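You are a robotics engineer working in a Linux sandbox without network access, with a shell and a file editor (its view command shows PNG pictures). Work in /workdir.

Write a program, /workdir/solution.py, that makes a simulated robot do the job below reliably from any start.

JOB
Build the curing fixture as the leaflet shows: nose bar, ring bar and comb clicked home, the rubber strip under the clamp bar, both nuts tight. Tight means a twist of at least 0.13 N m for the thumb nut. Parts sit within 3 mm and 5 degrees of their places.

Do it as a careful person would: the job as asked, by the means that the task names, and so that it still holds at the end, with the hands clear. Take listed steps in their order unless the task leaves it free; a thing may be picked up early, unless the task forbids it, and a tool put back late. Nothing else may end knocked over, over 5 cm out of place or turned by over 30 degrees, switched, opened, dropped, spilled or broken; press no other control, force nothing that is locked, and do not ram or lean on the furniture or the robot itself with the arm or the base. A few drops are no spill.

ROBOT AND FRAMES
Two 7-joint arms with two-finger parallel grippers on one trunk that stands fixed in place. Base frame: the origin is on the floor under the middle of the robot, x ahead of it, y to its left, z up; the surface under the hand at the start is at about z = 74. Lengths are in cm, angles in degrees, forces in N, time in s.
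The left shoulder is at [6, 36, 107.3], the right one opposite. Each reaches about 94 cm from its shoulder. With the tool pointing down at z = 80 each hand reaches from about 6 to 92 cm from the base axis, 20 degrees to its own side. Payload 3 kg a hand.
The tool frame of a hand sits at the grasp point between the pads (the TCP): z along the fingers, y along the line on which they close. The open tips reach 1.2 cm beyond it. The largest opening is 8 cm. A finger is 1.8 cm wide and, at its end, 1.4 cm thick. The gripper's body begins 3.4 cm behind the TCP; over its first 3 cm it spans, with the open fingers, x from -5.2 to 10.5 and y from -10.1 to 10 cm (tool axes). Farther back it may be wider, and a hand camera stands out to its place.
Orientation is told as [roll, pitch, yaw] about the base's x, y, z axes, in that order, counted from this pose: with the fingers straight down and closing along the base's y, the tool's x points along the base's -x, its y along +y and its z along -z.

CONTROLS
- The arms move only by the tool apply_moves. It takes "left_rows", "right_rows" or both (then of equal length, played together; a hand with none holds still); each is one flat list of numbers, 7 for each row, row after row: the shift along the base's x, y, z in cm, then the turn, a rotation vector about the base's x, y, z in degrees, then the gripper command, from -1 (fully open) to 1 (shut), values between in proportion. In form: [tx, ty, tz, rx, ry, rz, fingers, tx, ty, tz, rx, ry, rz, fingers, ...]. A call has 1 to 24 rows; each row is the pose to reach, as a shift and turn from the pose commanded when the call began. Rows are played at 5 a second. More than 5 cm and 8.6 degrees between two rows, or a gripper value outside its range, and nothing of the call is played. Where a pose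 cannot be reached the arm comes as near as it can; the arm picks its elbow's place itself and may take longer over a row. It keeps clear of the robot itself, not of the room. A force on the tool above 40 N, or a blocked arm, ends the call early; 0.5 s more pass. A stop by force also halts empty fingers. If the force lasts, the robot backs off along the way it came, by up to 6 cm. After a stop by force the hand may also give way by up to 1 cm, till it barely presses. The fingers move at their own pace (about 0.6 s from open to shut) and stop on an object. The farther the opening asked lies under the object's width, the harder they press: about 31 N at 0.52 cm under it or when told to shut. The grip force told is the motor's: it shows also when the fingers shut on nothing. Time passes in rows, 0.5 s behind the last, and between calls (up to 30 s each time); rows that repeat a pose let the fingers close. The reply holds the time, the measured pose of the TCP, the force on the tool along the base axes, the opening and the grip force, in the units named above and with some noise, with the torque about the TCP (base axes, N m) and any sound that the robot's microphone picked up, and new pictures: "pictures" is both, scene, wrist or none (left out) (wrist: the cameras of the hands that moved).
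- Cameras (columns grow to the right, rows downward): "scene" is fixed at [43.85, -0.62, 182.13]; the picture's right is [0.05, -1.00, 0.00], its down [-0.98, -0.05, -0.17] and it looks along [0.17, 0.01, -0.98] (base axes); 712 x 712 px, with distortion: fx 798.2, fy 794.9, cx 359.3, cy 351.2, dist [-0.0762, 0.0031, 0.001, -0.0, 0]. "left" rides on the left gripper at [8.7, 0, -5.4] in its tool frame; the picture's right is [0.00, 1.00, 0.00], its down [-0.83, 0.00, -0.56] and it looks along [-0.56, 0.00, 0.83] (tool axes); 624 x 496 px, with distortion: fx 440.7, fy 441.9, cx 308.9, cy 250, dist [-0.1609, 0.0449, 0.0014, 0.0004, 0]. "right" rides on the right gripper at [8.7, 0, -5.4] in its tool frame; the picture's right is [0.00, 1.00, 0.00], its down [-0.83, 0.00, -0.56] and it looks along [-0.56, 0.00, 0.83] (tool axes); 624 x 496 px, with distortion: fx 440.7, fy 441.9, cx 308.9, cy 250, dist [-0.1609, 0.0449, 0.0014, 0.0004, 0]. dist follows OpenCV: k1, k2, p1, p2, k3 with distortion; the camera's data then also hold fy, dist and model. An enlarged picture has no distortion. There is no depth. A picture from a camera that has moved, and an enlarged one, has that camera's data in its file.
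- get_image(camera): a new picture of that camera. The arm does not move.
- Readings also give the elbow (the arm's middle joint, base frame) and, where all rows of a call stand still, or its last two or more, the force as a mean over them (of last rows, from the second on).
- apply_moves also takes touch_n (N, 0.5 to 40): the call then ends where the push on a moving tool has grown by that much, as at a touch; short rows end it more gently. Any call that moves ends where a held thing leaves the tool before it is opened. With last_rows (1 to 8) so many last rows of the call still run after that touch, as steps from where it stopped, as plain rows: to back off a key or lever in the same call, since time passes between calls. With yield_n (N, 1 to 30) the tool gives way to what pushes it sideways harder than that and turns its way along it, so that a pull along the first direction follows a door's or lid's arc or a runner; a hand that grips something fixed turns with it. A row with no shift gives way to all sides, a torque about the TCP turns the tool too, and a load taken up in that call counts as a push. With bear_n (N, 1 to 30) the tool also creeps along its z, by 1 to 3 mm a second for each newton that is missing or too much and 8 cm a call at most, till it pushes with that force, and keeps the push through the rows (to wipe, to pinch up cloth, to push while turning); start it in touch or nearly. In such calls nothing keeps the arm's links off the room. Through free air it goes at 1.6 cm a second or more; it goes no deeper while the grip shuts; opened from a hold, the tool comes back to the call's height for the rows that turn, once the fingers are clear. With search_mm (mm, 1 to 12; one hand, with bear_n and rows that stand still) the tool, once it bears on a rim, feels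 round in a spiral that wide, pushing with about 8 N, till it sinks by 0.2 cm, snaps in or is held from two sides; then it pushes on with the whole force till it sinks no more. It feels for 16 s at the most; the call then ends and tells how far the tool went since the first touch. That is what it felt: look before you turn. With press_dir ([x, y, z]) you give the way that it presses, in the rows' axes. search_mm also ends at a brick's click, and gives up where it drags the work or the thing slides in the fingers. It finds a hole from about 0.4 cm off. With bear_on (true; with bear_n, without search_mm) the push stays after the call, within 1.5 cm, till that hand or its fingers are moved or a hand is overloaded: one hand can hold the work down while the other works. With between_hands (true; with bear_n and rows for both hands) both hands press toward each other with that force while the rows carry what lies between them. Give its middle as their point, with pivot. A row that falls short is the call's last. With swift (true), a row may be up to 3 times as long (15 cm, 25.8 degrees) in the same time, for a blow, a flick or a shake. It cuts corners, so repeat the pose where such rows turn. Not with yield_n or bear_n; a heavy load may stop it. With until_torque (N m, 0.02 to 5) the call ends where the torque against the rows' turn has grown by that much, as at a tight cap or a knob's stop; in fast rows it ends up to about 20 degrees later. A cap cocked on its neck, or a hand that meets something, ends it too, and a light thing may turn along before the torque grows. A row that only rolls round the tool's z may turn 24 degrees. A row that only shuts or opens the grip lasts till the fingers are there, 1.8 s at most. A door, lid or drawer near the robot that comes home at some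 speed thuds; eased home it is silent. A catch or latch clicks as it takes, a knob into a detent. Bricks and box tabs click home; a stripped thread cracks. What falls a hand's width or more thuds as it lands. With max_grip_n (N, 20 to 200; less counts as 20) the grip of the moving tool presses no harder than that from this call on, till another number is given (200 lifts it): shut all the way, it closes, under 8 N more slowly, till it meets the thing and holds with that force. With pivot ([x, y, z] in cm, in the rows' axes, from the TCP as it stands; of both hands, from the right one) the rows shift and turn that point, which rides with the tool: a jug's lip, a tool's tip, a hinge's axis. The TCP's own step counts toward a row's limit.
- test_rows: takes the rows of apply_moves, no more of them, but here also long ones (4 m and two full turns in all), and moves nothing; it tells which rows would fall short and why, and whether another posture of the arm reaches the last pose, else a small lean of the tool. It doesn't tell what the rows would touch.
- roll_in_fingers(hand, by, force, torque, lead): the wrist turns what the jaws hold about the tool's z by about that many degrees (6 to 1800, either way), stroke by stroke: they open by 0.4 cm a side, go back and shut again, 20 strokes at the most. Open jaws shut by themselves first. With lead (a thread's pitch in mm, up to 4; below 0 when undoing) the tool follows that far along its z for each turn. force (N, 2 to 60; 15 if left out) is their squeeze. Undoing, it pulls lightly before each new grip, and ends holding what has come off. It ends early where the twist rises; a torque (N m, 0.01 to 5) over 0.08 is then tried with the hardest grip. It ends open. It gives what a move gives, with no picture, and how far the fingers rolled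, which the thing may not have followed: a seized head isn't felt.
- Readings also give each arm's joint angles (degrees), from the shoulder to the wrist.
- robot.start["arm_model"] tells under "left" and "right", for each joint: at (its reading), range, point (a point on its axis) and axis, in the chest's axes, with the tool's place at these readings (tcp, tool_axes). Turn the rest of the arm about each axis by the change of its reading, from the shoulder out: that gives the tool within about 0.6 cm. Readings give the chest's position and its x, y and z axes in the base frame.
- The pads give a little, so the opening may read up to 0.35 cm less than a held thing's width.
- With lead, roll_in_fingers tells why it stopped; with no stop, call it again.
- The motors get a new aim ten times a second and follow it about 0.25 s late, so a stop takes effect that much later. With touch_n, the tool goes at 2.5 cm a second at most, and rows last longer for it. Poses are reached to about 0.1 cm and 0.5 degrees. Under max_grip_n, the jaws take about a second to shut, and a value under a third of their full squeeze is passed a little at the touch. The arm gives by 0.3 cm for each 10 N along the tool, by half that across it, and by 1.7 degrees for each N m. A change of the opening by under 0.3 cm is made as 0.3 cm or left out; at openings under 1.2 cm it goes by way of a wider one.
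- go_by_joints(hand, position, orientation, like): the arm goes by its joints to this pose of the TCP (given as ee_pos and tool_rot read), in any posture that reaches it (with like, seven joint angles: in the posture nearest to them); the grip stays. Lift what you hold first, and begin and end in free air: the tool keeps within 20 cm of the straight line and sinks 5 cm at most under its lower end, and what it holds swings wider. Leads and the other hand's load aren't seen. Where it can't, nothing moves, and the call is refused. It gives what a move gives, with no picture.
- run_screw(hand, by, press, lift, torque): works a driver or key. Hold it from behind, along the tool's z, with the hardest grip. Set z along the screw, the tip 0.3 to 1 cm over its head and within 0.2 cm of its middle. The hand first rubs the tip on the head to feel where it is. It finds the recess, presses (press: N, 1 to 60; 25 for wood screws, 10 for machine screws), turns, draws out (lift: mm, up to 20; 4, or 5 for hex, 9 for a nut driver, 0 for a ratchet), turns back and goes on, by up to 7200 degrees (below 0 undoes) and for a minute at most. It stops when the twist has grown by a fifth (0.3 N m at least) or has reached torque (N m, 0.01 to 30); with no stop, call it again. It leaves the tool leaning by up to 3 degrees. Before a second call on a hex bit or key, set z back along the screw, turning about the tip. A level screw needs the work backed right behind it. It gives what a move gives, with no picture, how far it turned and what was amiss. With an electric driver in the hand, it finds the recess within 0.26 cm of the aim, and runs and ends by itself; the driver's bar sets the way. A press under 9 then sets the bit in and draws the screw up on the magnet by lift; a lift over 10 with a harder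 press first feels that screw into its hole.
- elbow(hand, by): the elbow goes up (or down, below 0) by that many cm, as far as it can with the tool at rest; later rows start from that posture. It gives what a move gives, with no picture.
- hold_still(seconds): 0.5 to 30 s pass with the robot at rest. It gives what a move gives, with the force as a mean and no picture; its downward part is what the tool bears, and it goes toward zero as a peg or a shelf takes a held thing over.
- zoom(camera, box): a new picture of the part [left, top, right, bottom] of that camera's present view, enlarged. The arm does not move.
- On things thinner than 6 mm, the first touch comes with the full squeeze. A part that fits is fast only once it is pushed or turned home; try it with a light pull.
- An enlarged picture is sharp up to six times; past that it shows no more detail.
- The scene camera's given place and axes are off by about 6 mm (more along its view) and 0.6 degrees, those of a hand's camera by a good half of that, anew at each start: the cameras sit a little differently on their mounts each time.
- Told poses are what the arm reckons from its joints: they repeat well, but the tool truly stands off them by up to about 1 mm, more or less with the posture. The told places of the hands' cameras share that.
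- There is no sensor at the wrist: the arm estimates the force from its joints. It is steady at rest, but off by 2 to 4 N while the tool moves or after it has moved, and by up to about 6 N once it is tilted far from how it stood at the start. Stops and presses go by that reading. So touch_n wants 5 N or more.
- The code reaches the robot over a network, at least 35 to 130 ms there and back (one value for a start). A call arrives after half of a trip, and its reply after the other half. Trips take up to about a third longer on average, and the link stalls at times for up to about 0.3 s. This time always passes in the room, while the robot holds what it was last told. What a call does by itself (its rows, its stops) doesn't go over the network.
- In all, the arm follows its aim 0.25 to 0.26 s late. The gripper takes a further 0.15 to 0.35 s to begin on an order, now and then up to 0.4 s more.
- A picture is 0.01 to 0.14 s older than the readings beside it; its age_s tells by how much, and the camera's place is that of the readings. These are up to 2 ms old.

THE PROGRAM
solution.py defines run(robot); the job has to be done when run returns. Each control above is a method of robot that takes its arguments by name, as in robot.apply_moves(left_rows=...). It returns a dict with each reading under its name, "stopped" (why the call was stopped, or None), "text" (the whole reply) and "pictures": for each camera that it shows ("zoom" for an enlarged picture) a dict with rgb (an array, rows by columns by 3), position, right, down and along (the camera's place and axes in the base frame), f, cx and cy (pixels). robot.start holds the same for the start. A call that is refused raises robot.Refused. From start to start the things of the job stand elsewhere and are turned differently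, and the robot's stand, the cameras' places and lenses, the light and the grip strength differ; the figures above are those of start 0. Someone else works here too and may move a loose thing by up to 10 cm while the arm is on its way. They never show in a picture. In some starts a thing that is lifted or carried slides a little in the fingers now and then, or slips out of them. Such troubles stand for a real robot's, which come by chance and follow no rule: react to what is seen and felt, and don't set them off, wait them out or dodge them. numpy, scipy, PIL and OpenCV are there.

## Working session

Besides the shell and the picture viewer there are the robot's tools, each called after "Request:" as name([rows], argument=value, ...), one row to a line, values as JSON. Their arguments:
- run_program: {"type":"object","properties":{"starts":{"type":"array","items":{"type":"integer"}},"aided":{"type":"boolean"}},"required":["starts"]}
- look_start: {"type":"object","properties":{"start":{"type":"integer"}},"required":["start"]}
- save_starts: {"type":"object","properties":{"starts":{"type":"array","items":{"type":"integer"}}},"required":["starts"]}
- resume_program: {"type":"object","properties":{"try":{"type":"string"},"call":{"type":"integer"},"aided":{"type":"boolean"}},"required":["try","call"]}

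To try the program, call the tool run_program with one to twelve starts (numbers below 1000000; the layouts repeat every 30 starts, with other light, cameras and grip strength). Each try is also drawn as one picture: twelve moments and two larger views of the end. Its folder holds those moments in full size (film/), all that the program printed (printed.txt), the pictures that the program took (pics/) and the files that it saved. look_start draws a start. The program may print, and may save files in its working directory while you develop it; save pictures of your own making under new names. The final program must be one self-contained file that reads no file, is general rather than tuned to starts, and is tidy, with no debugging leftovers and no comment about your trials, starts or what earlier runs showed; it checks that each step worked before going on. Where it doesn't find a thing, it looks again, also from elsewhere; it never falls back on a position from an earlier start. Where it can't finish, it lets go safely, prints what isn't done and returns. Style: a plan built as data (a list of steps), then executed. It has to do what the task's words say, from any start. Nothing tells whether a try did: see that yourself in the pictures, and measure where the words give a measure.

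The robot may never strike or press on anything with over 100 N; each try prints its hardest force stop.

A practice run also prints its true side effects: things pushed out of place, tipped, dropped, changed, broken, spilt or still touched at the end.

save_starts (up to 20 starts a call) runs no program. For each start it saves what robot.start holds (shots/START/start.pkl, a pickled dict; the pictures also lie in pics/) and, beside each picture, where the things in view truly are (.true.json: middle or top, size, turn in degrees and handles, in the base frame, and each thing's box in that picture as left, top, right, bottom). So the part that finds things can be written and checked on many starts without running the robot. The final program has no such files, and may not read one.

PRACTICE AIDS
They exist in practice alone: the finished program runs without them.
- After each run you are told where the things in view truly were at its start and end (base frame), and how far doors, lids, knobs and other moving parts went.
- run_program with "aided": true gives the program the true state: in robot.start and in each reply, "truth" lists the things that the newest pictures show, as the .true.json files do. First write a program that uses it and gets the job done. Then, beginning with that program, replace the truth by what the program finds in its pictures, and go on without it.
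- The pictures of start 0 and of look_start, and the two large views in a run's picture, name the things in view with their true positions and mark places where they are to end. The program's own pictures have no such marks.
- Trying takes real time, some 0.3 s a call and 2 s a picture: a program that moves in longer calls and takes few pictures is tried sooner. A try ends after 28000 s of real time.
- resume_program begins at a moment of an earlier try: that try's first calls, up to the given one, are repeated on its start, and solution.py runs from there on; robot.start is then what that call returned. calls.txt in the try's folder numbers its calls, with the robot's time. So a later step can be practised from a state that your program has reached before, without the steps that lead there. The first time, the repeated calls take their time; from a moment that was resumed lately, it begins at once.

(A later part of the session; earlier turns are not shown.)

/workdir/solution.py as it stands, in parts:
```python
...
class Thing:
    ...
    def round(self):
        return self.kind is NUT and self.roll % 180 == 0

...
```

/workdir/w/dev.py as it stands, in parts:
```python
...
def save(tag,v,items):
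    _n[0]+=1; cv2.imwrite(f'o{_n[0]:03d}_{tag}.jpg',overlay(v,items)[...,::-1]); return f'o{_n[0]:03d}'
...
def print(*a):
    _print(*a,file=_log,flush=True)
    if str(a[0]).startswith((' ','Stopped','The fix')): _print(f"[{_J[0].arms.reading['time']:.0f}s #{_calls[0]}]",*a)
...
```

Request:
run_program(starts=[401,402,403,404,405,406,407,408,409,410,411,412])

```text
start 401: the program ran to its end; ended at 990 s after 552 calls; force stops 0; side effects: none; picture: runs/073_start401/film.png
truly, at the start (base frame, cm): fixture plate middle [49.2, -18.4, 76.6], turned -99.0 degrees; rubber strip middle [61.7, 4.6, 74.4], turned -4.0 degrees; clamp bar middle [63.4, -9.2, 74.4], turned 62.0 degrees; slotted nose bar middle [68.6, -36.3, 74.4], turned -124.0 degrees; brass ring bar middle [54.6, 10.9, 74.4], turned 137.0 degrees; cord comb middle [50.4, -44.0, 74.5], turned 53.0 degrees; thumb nut middle [62.8, -19.8, 74.7], turned -175.0 degrees; thumb nut middle [73.8, -20.7, 74.7], turned 62.0 degrees; blue connector middle [64.0, 28.0, 77.2], turned -90.0 degrees; beige connector middle [64.0, 31.2, 77.2], turned -90.0 degrees; blue connector middle [64.0, 34.4, 77.2], turned -90.0 degrees; teal connector middle [64.0, 37.6, 77.2], turned -90.0 degrees; connector rack middle [64.0, 36.0, 74.8], turned -90.0 degrees; beige connector middle [64.0, 40.8, 77.2], turned -90.0 degrees; leaflet middle [90.1, -21.2, 87.3], turned -85.0 degrees; holder knob middle [73.5, 40.0, 75.4], turned -90.0 degrees
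truly, at the end (base frame, cm): fixture plate middle [46.3, -2.0, 76.6], turned 177.0 degrees; rubber strip middle [46.5, 2.8, 77.1], turned -3.0 degrees; clamp bar middle [46.5, 2.8, 77.9], turned -3.0 degrees; slotted nose bar middle [46.0, -6.8, 77.2], turned 177.0 degrees; brass ring bar middle [46.2, -3.6, 77.2], turned 177.0 degrees; cord comb middle [46.4, -0.6, 77.7], turned -3.0 degrees; thumb nut middle [42.3, 2.9, 79.0], turned 91.0 degrees; thumb nut middle [50.7, 2.5, 79.0], turned -6.0 degrees; beige connector middle [64.0, 31.2, 77.2], turned -90.0 degrees; blue connector middle [64.0, 28.0, 77.2], turned -90.0 degrees; connector rack middle [64.0, 36.0, 74.8], turned -90.0 degrees; leaflet middle [90.1, -21.2, 87.3], turned -85.0 degrees
find the plate and the parts
stand the plate where both hands reach it
check the left camera against the plate
check the right camera against the plate
lay the nose bar on its pins
click the nose bar home
lay the ring bar on its pins
click the ring bar home
stand the comb in its pocket
click the comb home
lay the rubber strip over the studs
lay the clamp bar on the strip
set the first nut on its stud
run the first nut down
set the second nut on its stud
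  the thumb nut slipped out of the right hand
run the second nut down
tighten the first nut
tighten the second nut
try the first nut again
make sure that all catches still hold
take the hands clear
The fixture is built.

start 402: the program ran to its end; ended at 1210 s after 659 calls; force stops 0; side effects: none; picture: runs/073_start402/film.png
truly, at the start (base frame, cm): fixture plate middle [56.6, -9.9, 76.6], turned -107.0 degrees; rubber strip middle [56.5, 6.4, 74.4], turned 159.0 degrees; clamp bar middle [71.0, 9.6, 74.4], turned 80.0 degrees; slotted nose bar middle [71.8, -22.7, 74.4], turned -16.0 degrees; brass ring bar middle [58.7, -1.0, 74.4], turned -179.0 degrees; cord comb middle [70.6, -10.9, 74.5], turned -96.0 degrees; thumb nut middle [65.7, -33.8, 74.7], turned -25.0 degrees; thumb nut middle [77.0, -30.0, 74.7], turned -95.0 degrees; blue connector middle [69.0, 28.0, 77.2], turned -90.0 degrees; beige connector middle [69.0, 31.2, 77.2], turned -90.0 degrees; blue connector middle [69.0, 34.4, 77.2], turned -90.0 degrees; teal connector middle [69.0, 37.6, 77.2], turned -90.0 degrees; connector rack middle [69.0, 36.0, 74.8], turned -90.0 degrees; beige connector middle [69.0, 40.8, 77.2], turned -90.0 degrees
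truly, at the end (base frame, cm): fixture plate middle [46.6, 4.8, 76.6], turned 176.0 degrees; rubber strip middle [46.8, 9.4, 77.1], turned 176.0 degrees; clamp bar middle [46.9, 9.4, 77.9], turned 176.0 degrees; slotted nose bar middle [46.2, 0.0, 77.2], turned -4.0 degrees; brass ring bar middle [46.4, 3.2, 77.2], turned 176.0 degrees; cord comb middle [46.7, 6.2, 77.7], turned 176.0 degrees; thumb nut middle [51.1, 9.2, 79.0], turned -152.0 degrees; thumb nut middle [42.7, 9.8, 79.0], turned -64.0 degrees; teal connector middle [69.0, 37.6, 77.2], turned -90.0 degrees; blue connector middle [69.0, 34.4, 77.2], turned -90.0 degrees; beige connector middle [69.0, 40.8, 77.2], turned -90.0 degrees; beige connector middle [69.0, 31.2, 77.2], turned -90.0 degrees; blue connector middle [69.0, 28.0, 77.2], turned -90.0 degrees; connector rack middle [69.0, 36.0, 74.8], turned -90.0 degrees; holder knob middle [78.5, 40.0, 75.4], turned -90.0 degrees
find the plate and the parts
stand the plate where both hands reach it
check the left camera against the plate
check the right camera against the plate
lay the nose bar on its pins
click the nose bar home
lay the ring bar on its pins
click the ring bar home
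stand the comb in its pocket
click the comb home
lay the rubber strip over the studs
lay the clamp bar on the strip
set the first nut on its stud
run the first nut down
set the second nut on its stud
  the thumb nut slipped out of the right hand
run the second nut down
tighten the first nut
tighten the second nut
try the first nut again
make sure that all catches still hold
take the hands clear
The fixture is built.

start 403: the program ran to its end; ended at 1141 s after 618 calls; force stops 0; side effects: none; picture: runs/073_start403/film.png
truly, at the start (base frame, cm): fixture plate middle [67.3, -7.2, 76.6], turned 125.0 degrees; rubber strip middle [58.1, 10.2, 74.4], turned 138.0 degrees; clamp bar middle [40.5, -0.2, 74.4], turned 12.0 degrees; slotted nose bar middle [55.9, -39.5, 74.4], turned 96.0 degrees; brass ring bar middle [52.2, -7.1, 74.4], turned 127.0 degrees; cord comb middle [50.0, -34.0, 74.5], turned 100.0 degrees; thumb nut middle [59.0, -20.8, 74.7], turned -51.0 degrees; thumb nut middle [64.6, -18.5, 74.7], turned -11.0 degrees; blue connector middle [64.0, 28.0, 77.2], turned -90.0 degrees; beige connector middle [64.0, 31.2, 77.2], turned -90.0 degrees; blue connector middle [64.0, 34.4, 77.2], turned -90.0 degrees; teal connector middle [64.0, 37.6, 77.2], turned -90.0 degrees; connector rack middle [64.0, 36.0, 74.8], turned -90.0 degrees; beige connector middle [64.0, 40.8, 77.2], turned -90.0 degrees; teal connector middle [64.0, 44.0, 77.2], turned -90.0 degrees
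truly, at the end (base frame, cm): fixture plate middle [54.2, -2.1, 76.6], turned -9.0 degrees; rubber strip middle [53.5, -6.9, 77.1], turned 171.0 degrees; clamp bar middle [53.5, -6.8, 77.9], turned 171.0 degrees; slotted nose bar middle [54.9, 2.6, 77.2], turned -9.0 degrees; brass ring bar middle [54.4, -0.6, 77.2], turned 171.0 degrees; cord comb middle [53.9, -3.5, 77.7], turned -9.0 degrees; thumb nut middle [57.6, -7.5, 79.0], turned 155.0 degrees; thumb nut middle [49.3, -6.1, 79.0], turned -12.0 degrees; teal connector middle [64.0, 37.6, 77.2], turned -90.0 degrees; blue connector middle [64.0, 34.4, 77.2], turned -90.0 degrees; beige connector middle [64.0, 40.8, 77.2], turned -90.0 degrees; beige connector middle [64.0, 31.2, 77.2], turned -90.0 degrees; teal connector middle [64.0, 44.0, 77.2], turned -90.0 degrees; blue connector middle [64.0, 28.0, 77.2], turned -90.0 degrees; connector rack middle [64.0, 36.0, 74.8], turned -90.0 degrees; holder knob middle [73.5, 40.0, 75.4], turned -90.0 degrees
find the plate and the parts
stand the plate where both hands reach it
check the left camera against the plate
check the right camera against the plate
lay the nose bar on its pins
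click the nose bar home
lay the ring bar on its pins
click the ring bar home
stand the comb in its pocket
  the right hand shut to 0.0 cm on a part of 1.8 cm
click the comb home
lay the rubber strip over the studs
lay the clamp bar on the strip
set the first nut on its stud
run the first nut down
set the second nut on its stud
run the second nut down
tighten the first nut
tighten the second nut
try the first nut again
make sure that all catches still hold
take the hands clear
The fixture is built.

start 404: the program ran to its end; ended at 1143 s after 618 calls; force stops 0; side effects: none; picture: runs/073_start404/film.png
truly, at the start (base frame, cm): fixture plate middle [69.8, -4.0, 76.6], turned -70.0 degrees; rubber strip middle [61.8, 22.8, 74.4], turned 7.0 degrees; clamp bar middle [76.1, 16.1, 74.4], turned -82.0 degrees; slotted nose bar middle [48.0, -24.5, 74.4], turned -104.0 degrees; brass ring bar middle [58.1, 13.3, 74.4], turned -124.0 degrees; cord comb middle [51.3, -2.4, 74.5], turned 16.0 degrees; thumb nut middle [59.1, -30.7, 74.7], turned -59.0 degrees; thumb nut middle [70.7, -18.3, 74.7], turned -166.0 degrees; blue connector middle [69.0, 38.0, 77.2], turned -90.0 degrees; beige connector middle [69.0, 41.2, 77.2], turned -90.0 degrees; blue connector middle [69.0, 44.4, 77.2], turned -90.0 degrees; teal connector middle [69.0, 47.6, 77.2], turned -90.0 degrees; connector rack middle [69.0, 46.0, 74.8], turned -90.0 degrees; beige connector middle [69.0, 50.8, 77.2], turned -90.0 degrees; teal connector middle [69.0, 54.0, 77.2], turned -90.0 degrees; holder knob middle [78.5, 50.0, 75.4], turned -90.0 degrees
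truly, at the end (base frame, cm): fixture plate middle [45.8, 9.4, 76.6], turned -8.0 degrees; rubber strip middle [45.1, 4.7, 77.1], turned -8.0 degrees; clamp bar middle [45.1, 4.7, 77.9], turned -8.0 degrees; slotted nose bar middle [46.5, 14.1, 77.2], turned -8.0 degrees; brass ring bar middle [46.0, 10.9, 77.2], turned -8.0 degrees; cord comb middle [45.6, 8.0, 77.7], turned 172.0 degrees; thumb nut middle [49.3, 4.1, 79.0], turned 164.0 degrees; thumb nut middle [41.0, 5.3, 79.0], turned -154.0 degrees; blue connector middle [69.0, 38.0, 77.2], turned -90.0 degrees; beige connector middle [69.0, 41.2, 77.2], turned -90.0 degrees; blue connector middle [69.0, 44.4, 77.2], turned -90.0 degrees; teal connector middle [69.0, 47.6, 77.2], turned -90.0 degrees; connector rack middle [69.0, 46.0, 74.8], turned -90.0 degrees; holder knob middle [78.5, 50.0, 75.4], turned -90.0 degrees; polishing holder middle [72.0, 66.0, 77.2], turned -90.0 degrees
find the plate and the parts
stand the plate where both hands reach it
  the plate slipped out of the right hand
check the left camera against the plate
check the right camera against the plate
lay the nose bar on its pins
  the right hand shut to 0.0 cm on a part of 2.0 cm
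click the nose bar home
lay the ring bar on its pins
click the ring bar home
stand the comb in its pocket
click the comb home
lay the rubber strip over the studs
lay the clamp bar on the strip
set the first nut on its stud
run the first nut down
set the second nut on its stud
run the second nut down
tighten the first nut
tighten the second nut
try the first nut again
make sure that all catches still hold
take the hands clear
The fixture is built.

start 405: the program ran to its end; ended at 1140 s after 624 calls; force stops 0; side effects: none; picture: runs/073_start405/film.png
truly, at the start (base frame, cm): fixture plate middle [70.7, -20.7, 76.6], turned -2.0 degrees; rubber strip middle [56.1, 0.6, 74.4], turned 10.0 degrees; clamp bar middle [77.0, 12.8, 74.4], turned 131.0 degrees; slotted nose bar middle [77.8, -33.8, 74.4], turned 74.0 degrees; brass ring bar middle [76.0, -2.6, 74.4], turned -127.0 degrees; cord comb middle [67.0, -32.3, 74.5], turned -40.0 degrees; thumb nut middle [73.4, -11.4, 74.7], turned -162.0 degrees; thumb nut middle [51.5, -30.1, 74.7], turned -165.0 degrees; blue connector middle [69.0, 28.0, 77.2], turned -90.0 degrees; beige connector middle [69.0, 31.2, 77.2], turned -90.0 degrees; blue connector middle [69.0, 34.4, 77.2], turned -90.0 degrees; teal connector middle [69.0, 37.6, 77.2], turned -90.0 degrees; connector rack middle [69.0, 36.0, 74.8], turned -90.0 degrees; beige connector middle [69.0, 40.8, 77.2], turned -90.0 degrees; teal connector middle [69.0, 44.0, 77.2], turned -90.0 degrees; holder knob middle [78.5, 40.0, 75.4], turned -90.0 degrees
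truly, at the end (base frame, cm): fixture plate middle [49.5, -0.2, 76.6], turned -11.0 degrees; rubber strip middle [48.6, -4.9, 77.1], turned -11.0 degrees; clamp bar middle [48.7, -4.9, 77.9], turned 169.0 degrees; slotted nose bar middle [50.4, 4.5, 77.2], turned -11.0 degrees; brass ring bar middle [49.8, 1.3, 77.2], turned 169.0 degrees; cord comb middle [49.2, -1.6, 77.7], turned -11.0 degrees; thumb nut middle [52.7, -5.7, 79.0], turned -11.0 degrees; thumb nut middle [44.5, -4.1, 79.0], turned -136.0 degrees
find the plate and the parts
stand the plate where both hands reach it
check the left camera against the plate
check the right camera against the plate
lay the nose bar on its pins
click the nose bar home
lay the ring bar on its pins
click the ring bar home
stand the comb in its pocket
  the left arm was stopped: stopped in row 5 (right hand): the held thing left the tool; the commanded pose is now the measured one
  the comb slipped out of the right hand
click the comb home
lay the rubber strip over the studs
  the rubber strip slipped out of the right hand
lay the clamp bar on the strip
set the first nut on its stud
run the first nut down
set the second nut on its stud
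run the second nut down
tighten the first nut
tighten the second nut
try the first nut again
make sure that all catches still hold
take the hands clear
The fixture is built.

start 406: the program ran to its end; ended at 1028 s after 539 calls; force stops 0; side effects: none; picture: runs/073_start406/film.png
truly, at the start (base frame, cm): fixture plate middle [62.3, -7.5, 76.6], turned 153.0 degrees; rubber strip middle [54.4, 20.9, 74.4], turned 58.0 degrees; clamp bar middle [65.5, 19.9, 74.4], turned -111.0 degrees; slotted nose bar middle [40.3, -18.4, 74.4], turned 30.0 degrees; brass ring bar middle [64.0, 7.2, 74.4], turned -9.0 degrees; cord comb middle [52.1, -25.8, 74.5], turned -30.0 degrees; thumb nut middle [68.0, -31.4, 74.7], turned 163.0 degrees; thumb nut middle [56.6, -19.8, 74.7], turned -83.0 degrees; blue connector middle [59.0, 38.0, 77.2], turned -90.0 degrees; beige connector middle [59.0, 41.2, 77.2], turned -90.0 degrees; blue connector middle [59.0, 44.4, 77.2], turned -90.0 degrees; teal connector middle [59.0, 47.6, 77.2], turned -90.0 degrees; leaflet middle [85.2, 2.6, 87.3], turned -92.0 degrees; connector rack middle [59.0, 46.0, 74.8], turned -90.0 degrees; beige connector middle [59.0, 50.8, 77.2], turned -90.0 degrees; holder knob middle [68.5, 50.0, 75.4], turned -90.0 degrees
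truly, at the end (base frame, cm): fixture plate middle [46.3, 0.5, 76.6], turned -12.0 degrees; rubber strip middle [45.4, -4.2, 77.1], turned 168.0 degrees; clamp bar middle [45.4, -4.2, 77.9], turned -12.0 degrees; slotted nose bar middle [47.3, 5.2, 77.2], turned 168.0 degrees; brass ring bar middle [46.7, 2.0, 77.2], turned -12.0 degrees; cord comb middle [46.1, -0.9, 77.7], turned -12.0 degrees; thumb nut middle [41.3, -3.3, 79.0], turned 167.0 degrees; thumb nut middle [49.5, -5.0, 79.0], turned 99.0 degrees
find the plate and the parts
stand the plate where both hands reach it
check the left camera against the plate
check the right camera against the plate
lay the nose bar on its pins
click the nose bar home
lay the ring bar on its pins
click the ring bar home
stand the comb in its pocket
click the comb home
lay the rubber strip over the studs
lay the clamp bar on the strip
set the first nut on its stud
  the thumb nut slipped out of the right hand
run the first nut down
set the second nut on its stud
run the second nut down
tighten the first nut
tighten the second nut
try the first nut again
make sure that all catches still hold
take the hands clear
The fixture is built.

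start 407: the program ran to its end; ended at 1053 s after 580 calls; force stops 0; side effects: none; picture: runs/073_start407/film.png
truly, at the start (base frame, cm): fixture plate middle [61.1, 2.6, 76.6], turned -176.0 degrees; rubber strip middle [57.5, 19.2, 74.4], turned 28.0 degrees; clamp bar middle [63.0, 25.9, 74.4], turned 10.0 degrees; slotted nose bar middle [42.6, 22.1, 74.4], turned -147.0 degrees; brass ring bar middle [41.2, 8.0, 74.4], turned -75.0 degrees; cord comb middle [53.4, -11.2, 74.5], turned -13.0 degrees; thumb nut middle [61.9, -8.7, 74.7], turned -65.0 degrees; thumb nut middle [51.8, 1.3, 74.7], turned 78.0 degrees; blue connector middle [59.0, 48.0, 77.2], turned -90.0 degrees; beige connector middle [59.0, 51.2, 77.2], turned -90.0 degrees; blue connector middle [59.0, 54.4, 77.2], turned -90.0 degrees; teal connector middle [59.0, 57.6, 77.2], turned -90.0 degrees; connector rack middle [59.0, 56.0, 74.8], turned -90.0 degrees; leaflet middle [84.3, 9.9, 87.3], turned -100.0 degrees; beige connector middle [59.0, 60.8, 77.2], turned -90.0 degrees; holder knob middle [68.5, 60.0, 75.4], turned -90.0 degrees
truly, at the end (base frame, cm): fixture plate middle [50.9, 3.7, 76.6], turned 179.0 degrees; rubber strip middle [50.9, 8.4, 77.1], turned 179.0 degrees; clamp bar middle [50.9, 8.4, 77.9], turned 0.0 degrees; slotted nose bar middle [50.8, -1.1, 77.2], turned 179.0 degrees; brass ring bar middle [50.9, 2.1, 77.2], turned 179.0 degrees; cord comb middle [50.9, 5.1, 77.7], turned -1.0 degrees; thumb nut middle [46.7, 8.4, 79.0], turned 141.0 degrees; thumb nut middle [55.1, 8.3, 79.0], turned 61.0 degrees; blue connector middle [59.0, 48.0, 77.2], turned -90.0 degrees; beige connector middle [59.0, 51.2, 77.2], turned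 -90.0 degrees; blue connector middle [59.0, 54.4, 77.2], turned -90.0 degrees; teal connector middle [59.0, 57.6, 77.2], turned -90.0 degrees; connector rack middle [59.0, 56.0, 74.8], turned -90.0 degrees; beige connector middle [59.0, 60.8, 77.2], turned -90.0 degrees; holder knob middle [68.5, 60.0, 75.4], turned -90.0 degrees; teal connector middle [59.0, 64.0, 77.2], turned -90.0 degrees
find the plate and the parts
stand the plate where both hands reach it
check the left camera against the plate
check the right camera against the plate
lay the nose bar on its pins
click the nose bar home
lay the ring bar on its pins
click the ring bar home
stand the comb in its pocket
click the comb home
lay the rubber strip over the studs
lay the clamp bar on the strip
set the first nut on its stud
  the thumb nut slipped out of the right hand
run the first nut down
set the second nut on its stud
run the second nut down
tighten the first nut
tighten the second nut
try the first nut again
make sure that all catches still hold
take the hands clear
The fixture is built.

start 408: the program ran to its end; ended at 1090 s after 586 calls; force stops 0; side effects: none; picture: runs/073_start408/film.png
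truly, at the start (base frame, cm): fixture plate middle [59.5, 4.7, 76.6], turned 62.0 degrees; rubber strip middle [60.0, 28.4, 74.4], turned 126.0 degrees; clamp bar middle [75.4, 26.5, 74.4], turned 157.0 degrees; slotted nose bar middle [46.2, 1.2, 74.4], turned 77.0 degrees; brass ring bar middle [63.1, 18.6, 74.4], turned -161.0 degrees; cord comb middle [55.3, -12.6, 74.5], turned 19.0 degrees; thumb nut middle [43.8, 18.5, 74.7], turned -77.0 degrees; thumb nut middle [62.8, -17.4, 74.7], turned -161.0 degrees; blue connector middle [59.0, 43.0, 77.2], turned -90.0 degrees; beige connector middle [59.0, 46.2, 77.2], turned -90.0 degrees; blue connector middle [59.0, 49.4, 77.2], turned -90.0 degrees; teal connector middle [59.0, 52.6, 77.2], turned -90.0 degrees; connector rack middle [59.0, 51.0, 74.8], turned -90.0 degrees; beige connector middle [59.0, 55.8, 77.2], turned -90.0 degrees; leaflet middle [84.2, -1.6, 87.3], turned -101.0 degrees; teal connector middle [59.0, 59.0, 77.2], turned -90.0 degrees
truly, at the end (base frame, cm): fixture plate middle [56.4, -0.5, 76.6], turned 175.0 degrees; rubber strip middle [56.7, 4.2, 77.1], turned 175.0 degrees; clamp bar middle [56.7, 4.1, 77.9], turned 175.0 degrees; slotted nose bar middle [56.0, -5.3, 77.2], turned 175.0 degrees; brass ring bar middle [56.2, -2.1, 77.2], turned 175.0 degrees; cord comb middle [56.5, 0.9, 77.7], turned -5.0 degrees; thumb nut middle [52.5, 4.5, 79.0], turned -49.0 degrees; thumb nut middle [60.9, 3.8, 79.0], turned 96.0 degrees; polishing holder middle [62.0, 71.0, 77.2], turned -90.0 degrees
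find the plate and the parts
stand the plate where both hands reach it
check the left camera against the plate
check the right camera against the plate
lay the nose bar on its pins
  the nose bar slipped out of the left hand
click the nose bar home
lay the ring bar on its pins
click the ring bar home
stand the comb in its pocket
click the comb home
lay the rubber strip over the studs
lay the clamp bar on the strip
set the first nut on its stud
  the thumb nut slipped out of the right hand
run the first nut down
set the second nut on its stud
run the second nut down
tighten the first nut
tighten the second nut
try the first nut again
make sure that all catches still hold
take the hands clear
The fixture is built.

start 409: the program ran to its end; ended at 1120 s after 656 calls; force stops 0; side effects: none; picture: runs/073_start409/film.png
truly, at the start (base frame, cm): fixture plate middle [78.0, -4.4, 76.6], turned -75.0 degrees; rubber strip middle [56.8, 0.1, 74.4], turned 114.0 degrees; clamp bar middle [79.5, 14.4, 74.4], turned -139.0 degrees; slotted nose bar middle [80.0, -23.6, 74.4], turned -147.0 degrees; brass ring bar middle [65.3, 8.9, 74.4], turned 77.0 degrees; cord comb middle [57.8, -14.1, 74.5], turned -66.0 degrees; thumb nut middle [63.5, -21.7, 74.7], turned -80.0 degrees; thumb nut middle [65.6, -7.0, 74.7], turned -33.0 degrees; blue connector middle [74.0, 38.0, 77.2], turned -90.0 degrees; beige connector middle [74.0, 41.2, 77.2], turned -90.0 degrees; blue connector middle [74.0, 44.4, 77.2], turned -90.0 degrees
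truly, at the end (base frame, cm): fixture plate middle [50.1, 3.6, 76.6], turned 177.0 degrees; rubber strip middle [50.3, 8.3, 77.1], turned 177.0 degrees; clamp bar middle [50.3, 8.2, 77.9], turned -3.0 degrees; slotted nose bar middle [49.8, -1.2, 77.2], turned 177.0 degrees; brass ring bar middle [50.0, 2.0, 77.2], turned 177.0 degrees; cord comb middle [50.1, 5.0, 77.7], turned 177.0 degrees; thumb nut middle [46.1, 8.5, 79.0], turned 140.0 degrees; thumb nut middle [54.5, 8.1, 79.0], turned 165.0 degrees; blue connector middle [74.0, 38.0, 77.2], turned -90.0 degrees; beige connector middle [74.0, 41.2, 77.2], turned -90.0 degrees; connector rack middle [74.0, 46.0, 74.8], turned -90.0 degrees
find the plate and the parts
stand the plate where both hands reach it
check the left camera against the plate
check the right camera against the plate
lay the nose bar on its pins
click the nose bar home
lay the ring bar on its pins
click the ring bar home
stand the comb in its pocket
click the comb home
lay the rubber strip over the studs
lay the clamp bar on the strip
set the first nut on its stud
run the first nut down
set the second nut on its stud
  the thumb nut slipped out of the right hand
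run the second nut down
tighten the first nut
tighten the second nut
try the first nut again
make sure that all catches still hold
take the hands clear
The fixture is built.

start 410: the program ran to its end; ended at 1092 s after 621 calls; force stops 0; side effects: none; picture: runs/073_start410/film.png
truly, at the start (base frame, cm): fixture plate middle [63.1, -3.1, 76.6], turned -70.0 degrees; rubber strip middle [68.2, -19.6, 74.4], turned 45.0 degrees; clamp bar middle [72.5, 14.3, 74.4], turned 54.0 degrees; slotted nose bar middle [78.9, -18.6, 74.4], turned -134.0 degrees; brass ring bar middle [50.8, 0.1, 74.4], turned -102.0 degrees; cord comb middle [80.7, -5.9, 74.5], turned 59.0 degrees; thumb nut middle [74.5, 0.5, 74.7], turned -154.0 degrees; thumb nut middle [80.4, 4.3, 74.7], turned -85.0 degrees; blue connector middle [74.0, 38.0, 77.2], turned -90.0 degrees; beige connector middle [74.0, 41.2, 77.2], turned -90.0 degrees; blue connector middle [74.0, 44.4, 77.2], turned -90.0 degrees; teal connector middle [74.0, 47.6, 77.2], turned -90.0 degrees; connector rack middle [74.0, 46.0, 74.8], turned -90.0 degrees
truly, at the end (base frame, cm): fixture plate middle [50.6, 0.1, 76.6], turned 176.0 degrees; rubber strip middle [50.9, 4.9, 77.1], turned -4.0 degrees; clamp bar middle [51.0, 4.8, 77.9], turned 176.0 degrees; slotted nose bar middle [50.3, -4.7, 77.2], turned 176.0 degrees; brass ring bar middle [50.5, -1.5, 77.2], turned 176.0 degrees; cord comb middle [50.7, 1.5, 77.7], turned -4.0 degrees; thumb nut middle [55.2, 4.5, 79.0], turned 135.0 degrees; thumb nut middle [46.8, 5.1, 79.0], turned 134.0 degrees; blue connector middle [74.0, 38.0, 77.2], turned -90.0 degrees; beige connector middle [74.0, 41.2, 77.2], turned -90.0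 degrees; blue connector middle [74.0, 44.4, 77.2], turned -90.0 degrees; teal connector middle [74.0, 47.6, 77.2], turned -90.0 degrees; beige connector middle [74.0, 50.8, 77.2], turned -90.0 degrees; connector rack middle [74.0, 46.0, 74.8], turned -90.0 degrees; holder knob middle [83.5, 50.0, 75.4], turned -90.0 degrees
find the plate and the parts
stand the plate where both hands reach it
check the left camera against the plate
check the right camera against the plate
lay the nose bar on its pins
click the nose bar home
lay the ring bar on its pins
click the ring bar home
stand the comb in its pocket
click the comb home
lay the rubber strip over the studs
lay the clamp bar on the strip
set the first nut on its stud
run the first nut down
set the second nut on its stud
run the second nut down
tighten the first nut
tighten the second nut
try the first nut again
make sure that all catches still hold
take the hands clear
The fixture is built.

start 411: the program ran to its end; ended at 1047 s after 567 calls; force stops 0; side effects: none; picture: runs/073_start411/film.png
truly, at the start (base frame, cm): fixture plate middle [63.1, -3.9, 76.6], turned 108.0 degrees; rubber strip middle [63.7, 11.8, 74.4], turned 2.0 degrees; clamp bar middle [76.5, 12.5, 74.4], turned -80.0 degrees; slotted nose bar middle [64.6, -28.0, 74.4], turned -149.0 degrees; brass ring bar middle [68.4, 20.3, 74.4], turned -135.0 degrees; cord comb middle [77.5, -15.7, 74.5], turned 133.0 degrees; thumb nut middle [74.7, -5.9, 74.7], turned 7.0 degrees; thumb nut middle [67.2, -15.1, 74.7], turned -77.0 degrees; blue connector middle [74.0, 38.0, 77.2], turned -90.0 degrees; beige connector middle [74.0, 41.2, 77.2], turned -90.0 degrees; blue connector middle [74.0, 44.4, 77.2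], turned -90.0 degrees; teal connector middle [74.0, 47.6, 77.2], turned -90.0 degrees; connector rack middle [74.0, 46.0, 74.8], turned -90.0 degrees; beige connector middle [74.0, 50.8, 77.2], turned -90.0 degrees; teal connector middle [74.0, 54.0, 77.2], turned -90.0 degrees
truly, at the end (base frame, cm): fixture plate middle [49.2, -0.9, 76.6], turned -13.0 degrees; rubber strip middle [48.1, -5.6, 77.1], turned -13.0 degrees; clamp bar middle [48.2, -5.6, 77.9], turned -13.0 degrees; slotted nose bar middle [50.3, 3.7, 77.2], turned 167.0 degrees; brass ring bar middle [49.6, 0.6, 77.2], turned -13.0 degrees; cord comb middle [48.9, -2.3, 77.7], turned -13.0 degrees; thumb nut middle [52.2, -6.5, 79.0], turned 141.0 degrees; thumb nut middle [44.0, -4.6, 79.0], turned -86.0 degrees; blue connector middle [74.0, 38.0, 77.2], turned -90.0 degrees; beige connector middle [74.0, 41.2, 77.2], turned -90.0 degrees; blue connector middle [74.0, 44.4, 77.2], turned -90.0 degrees; teal connector middle [74.0, 47.6, 77.2], turned -90.0 degrees; beige connector middle [74.0, 50.8, 77.2], turned -90.0 degrees; connector rack middle [74.0, 46.0, 74.8], turned -90.0 degrees; teal connector middle [74.0, 54.0, 77.2], turned -90.0 degrees; holder knob middle [83.5, 50.0, 75.4], turned -90.0 degrees
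find the plate and the parts
stand the plate where both hands reach it
check the left camera against the plate
check the right camera against the plate
lay the nose bar on its pins
click the nose bar home
lay the ring bar on its pins
click the ring bar home
stand the comb in its pocket
click the comb home
lay the rubber strip over the studs
lay the clamp bar on the strip
set the first nut on its stud
run the first nut down
set the second nut on its stud
run the second nut down
tighten the first nut
tighten the second nut
try the first nut again
make sure that all catches still hold
take the hands clear
The fixture is built.

start 412: the program ran to its end; ended at 1070 s after 607 calls; force stops 0; side effects: none; picture: runs/073_start412/film.png
truly, at the start (base frame, cm): fixture plate middle [47.4, -18.8, 76.6], turned -102.0 degrees; rubber strip middle [59.2, -16.2, 74.4], turned -107.0 degrees; clamp bar middle [35.9, -1.4, 74.4], turned 56.0 degrees; slotted nose bar middle [57.9, 9.0, 74.4], turned -98.0 degrees; brass ring bar middle [54.7, 20.9, 74.4], turned 54.0 degrees; cord comb middle [50.0, 2.0, 74.5], turned -69.0 degrees; thumb nut middle [44.7, -6.2, 74.7], turned 49.0 degrees; thumb nut middle [60.2, -2.2, 74.7], turned 151.0 degrees; blue connector middle [59.0, 33.0, 77.2], turned -90.0 degrees; beige connector middle [59.0, 36.2, 77.2], turned -90.0 degrees; blue connector middle [59.0, 39.4, 77.2], turned -90.0 degrees; teal connector middle [59.0, 42.6, 77.2], turned -90.0 degrees; connector rack middle [59.0, 41.0, 74.8], turned -90.0 degrees; beige connector middle [59.0, 45.8, 77.2], turned -90.0 degrees; teal connector middle [59.0, 49.0, 77.2], turned -90.0 degrees; holder knob middle [68.5, 45.0, 75.4], turned -90.0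 degrees
truly, at the end (base frame, cm): fixture plate middle [47.2, 4.3, 76.6], turned 179.0 degrees; rubber strip middle [47.2, 9.0, 77.1], turned 0.0 degrees; clamp bar middle [47.2, 9.0, 77.9], turned 180.0 degrees; slotted nose bar middle [47.1, -0.5, 77.2], turned 179.0 degrees; brass ring bar middle [47.1, 2.7, 77.2], turned -1.0 degrees; cord comb middle [47.2, 5.7, 77.7], turned -1.0 degrees; thumb nut middle [51.4, 8.9, 79.0], turned -34.0 degrees; thumb nut middle [43.0, 9.0, 79.0], turned 60.0 degrees; beige connector middle [59.0, 36.2, 77.2], turned -90.0 degrees; blue connector middle [59.0, 39.4, 77.2], turned -90.0 degrees; blue connector middle [59.0, 33.0, 77.2], turned -90.0 degrees; teal connector middle [59.0, 42.6, 77.2], turned -90.0 degrees; beige connector middle [59.0, 45.8, 77.2], turned -90.0 degrees; connector rack middle [59.0, 41.0, 74.8], turned -90.0 degrees; teal connector middle [59.0, 49.0, 77.2], turned -90.0 degrees; holder knob middle [68.5, 45.0, 75.4], turned -90.0 degrees
find the plate and the parts
stand the plate where both hands reach it
check the left camera against the plate
check the right camera against the plate
lay the nose bar on its pins
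click the nose bar home
lay the ring bar on its pins
click the ring bar home
stand the comb in its pocket
click the comb home
lay the rubber strip over the studs
lay the clamp bar on the strip
set the first nut on its stud
run the first nut down
set the second nut on its stud
run the second nut down
tighten the first nut
tighten the second nut
try the first nut again
make sure that all catches still hold
take the hands clear
The fixture is built.
```

```bash
cd /workdir; cmp solution.py w/solution_v10.py && cmp solution.py runs/073_start412/solution.py && echo "solution.py is the tested file"; python3 - <<'E'
import numpy as np
from PIL import Image
# plate, strip, clamp, nose, ring, comb (x,y,turn), nut, nut (x,y)
D={401:"46.3 -2.0 177 46.5 2.8 -3 46.5 2.8 -3 46.0 -6.8 177 46.2 -3.6 177 46.4 -0.6 -3 42.3 2.9 50.7 2.5",
402:"46.6 4.8 176 46.8 9.4 176 46.9 9.4 176 46.2 0.0 -4 46.4 3.2 176 46.7 6.2 176 51.1 9.2 42.7 9.8",
403:"54.2 -2.1 -9 53.5 -6.9 171 53.5 -6.8 171 54.9 2.6 -9 54.4 -0.6 171 53.9 -3.5 -9 57.6 -7.5 49.3 -6.1",
404:"45.8 9.4 -8 45.1 4.7 -8 45.1 4.7 -8 46.5 14.1 -8 46.0 10.9 -8 45.6 8.0 172 49.3 4.1 41.0 5.3",
405:"49.5 -0.2 -11 48.6 -4.9 -11 48.7 -4.9 169 50.4 4.5 -11 49.8 1.3 169 49.2 -1.6 -11 52.7 -5.7 44.5 -4.1",
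406:"46.3 0.5 -12 45.4 -4.2 168 45.4 -4.2 -12 47.3 5.2 168 46.7 2.0 -12 46.1 -0.9 -12 41.3 -3.3 49.5 -5.0",
407:"50.9 3.7 179 50.9 8.4 179 50.9 8.4 0 50.8 -1.1 179 50.9 2.1 179 50.9 5.1 -1 46.7 8.4 55.1 8.3",
408:"56.4 -0.5 175 56.7 4.2 175 56.7 4.1 175 56.0 -5.3 175 56.2 -2.1 175 56.5 0.9 -5 52.5 4.5 60.9 3.8",
409:"50.1 3.6 177 50.3 8.3 177 50.3 8.2 -3 49.8 -1.2 177 50.0 2.0 177 50.1 5.0 177 46.1 8.5 54.5 8.1",
410:"50.6 0.1 176 50.9 4.9 -4 51.0 4.8 176 50.3 -4.7 176 50.5 -1.5 176 50.7 1.5 -4 55.2 4.5 46.8 5.1",
411:"49.2 -0.9 -13 48.1 -5.6 -13 48.2 -5.6 -13 50.3 3.7 167 49.6 0.6 -13 48.9 -2.3 -13 52.2 -6.5 44.0 -4.6",
412:"47.2 4.3 179 47.2 9.0 0 47.2 9.0 180 47.1 -0.5 179 47.1 2.7 -1 47.2 5.7 -1 51.4 8.9 43.0 9.0"}
for k,s in D.items():
    v=np.array(s.split(),float); a=np.radians(v[2]); R=np.array([[np.cos(a),np.sin(a)],[-np.sin(a),np.cos(a)]])
    B=v[3:18].reshape(5,3); N=v[18:].reshape(2,2)
    e=np.linalg.norm((B[:,:2]-v[:2])@R.T-np.c_[np.zeros(5),[-4.7,-4.7,4.8,1.6,-1.4]],axis=1)
    n=(N-v[:2])@R.T; en=np.hypot(abs(n[:,0])-4.2,n[:,1]+4.7)
    print(k,'worst mm',round(10*max(e.max(),en.max()),1),'worst deg',abs((B[:,2]-v[2]+90)%180-90).max())
W=Image.new('RGB',(4*400,3*400))
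for i,k in enumerate(D): W.paste(Image.open(f'runs/073_start{k}/film.png').convert('RGB').crop((120,600,520,1000)),(400*(i%4),400*(i//4)))
W.save('w/ends.png')
E
```

```text
solution.py is the tested file
401 worst mm 1.2 worst deg 0.0
402 worst mm 1.6 worst deg 0.0
403 worst mm 1.6 worst deg 0.0
404 worst mm 0.9 worst deg 0.0
405 worst mm 1.3 worst deg 0.0
406 worst mm 1.3 worst deg 0.0
407 worst mm 1.1 worst deg 1.0
408 worst mm 1.4 worst deg 0.0
409 worst mm 1.0 worst deg 0.0
410 worst mm 1.1 worst deg 0.0
411 worst mm 1.3 worst deg 0.0
412 worst mm 1.1 worst deg 1.0
```

View /workdir/w/ends.png

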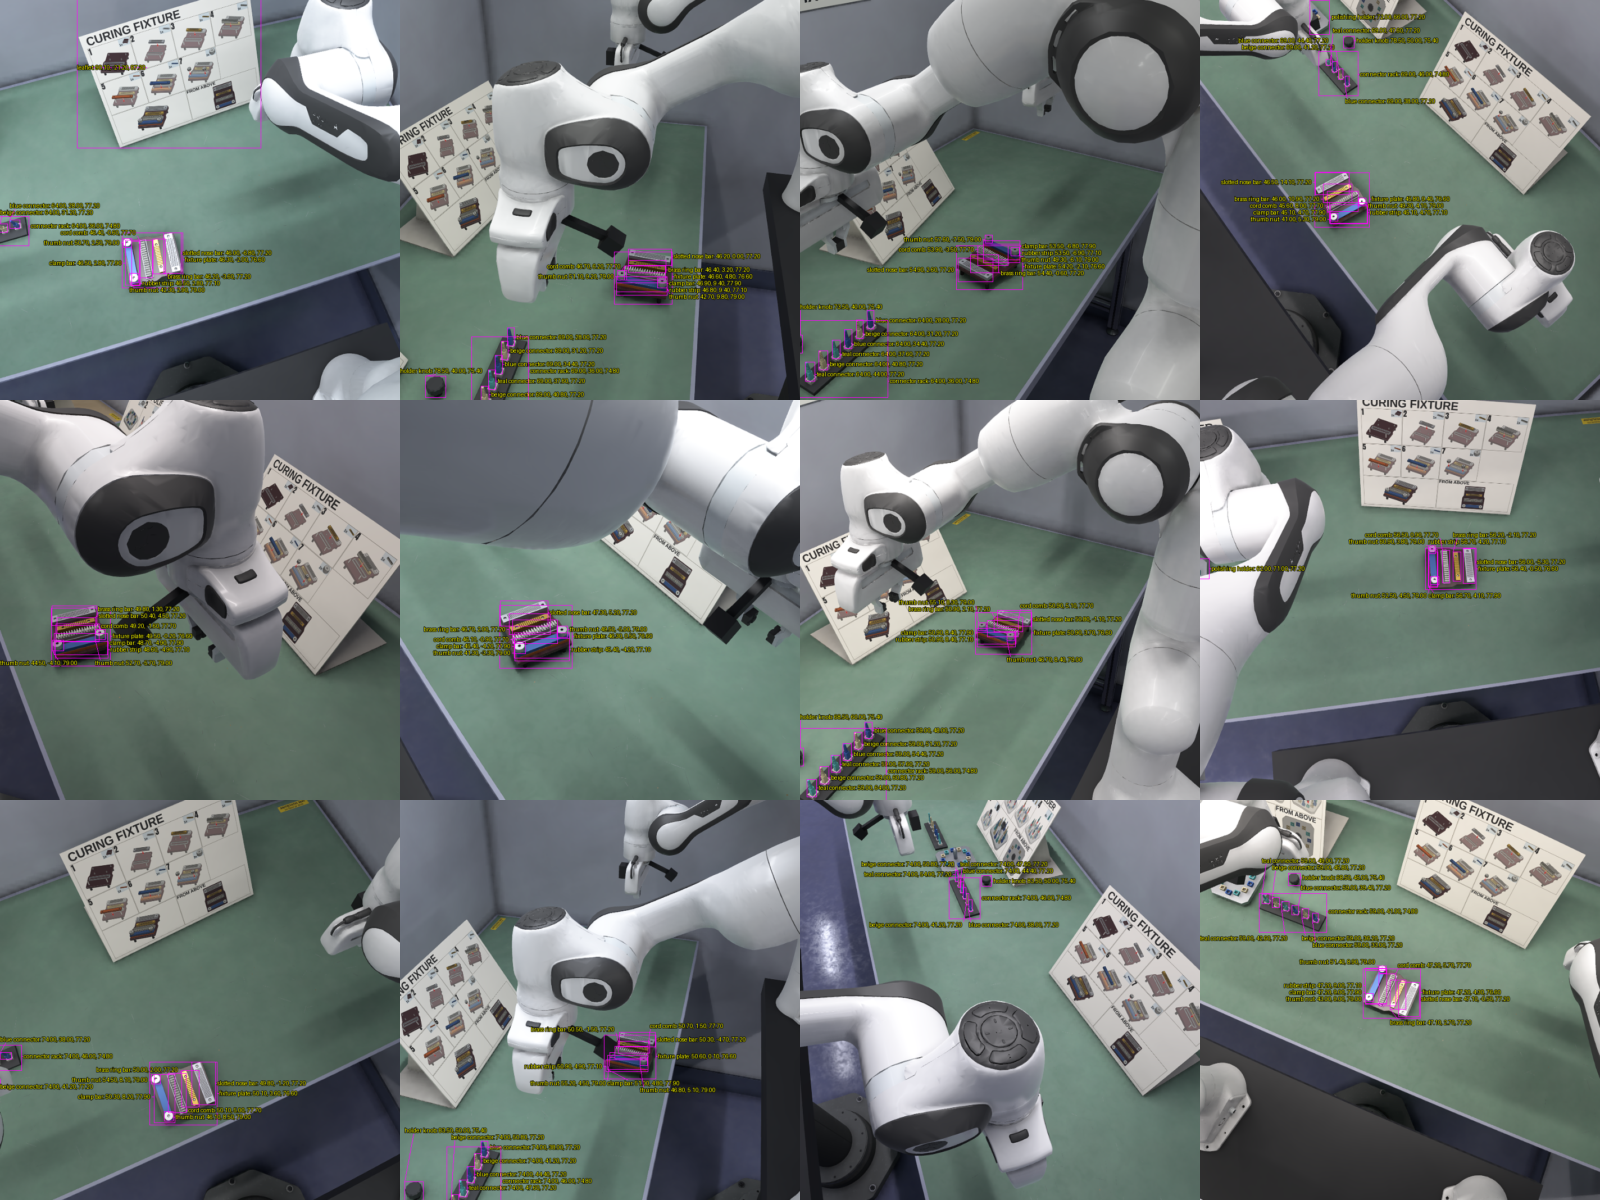

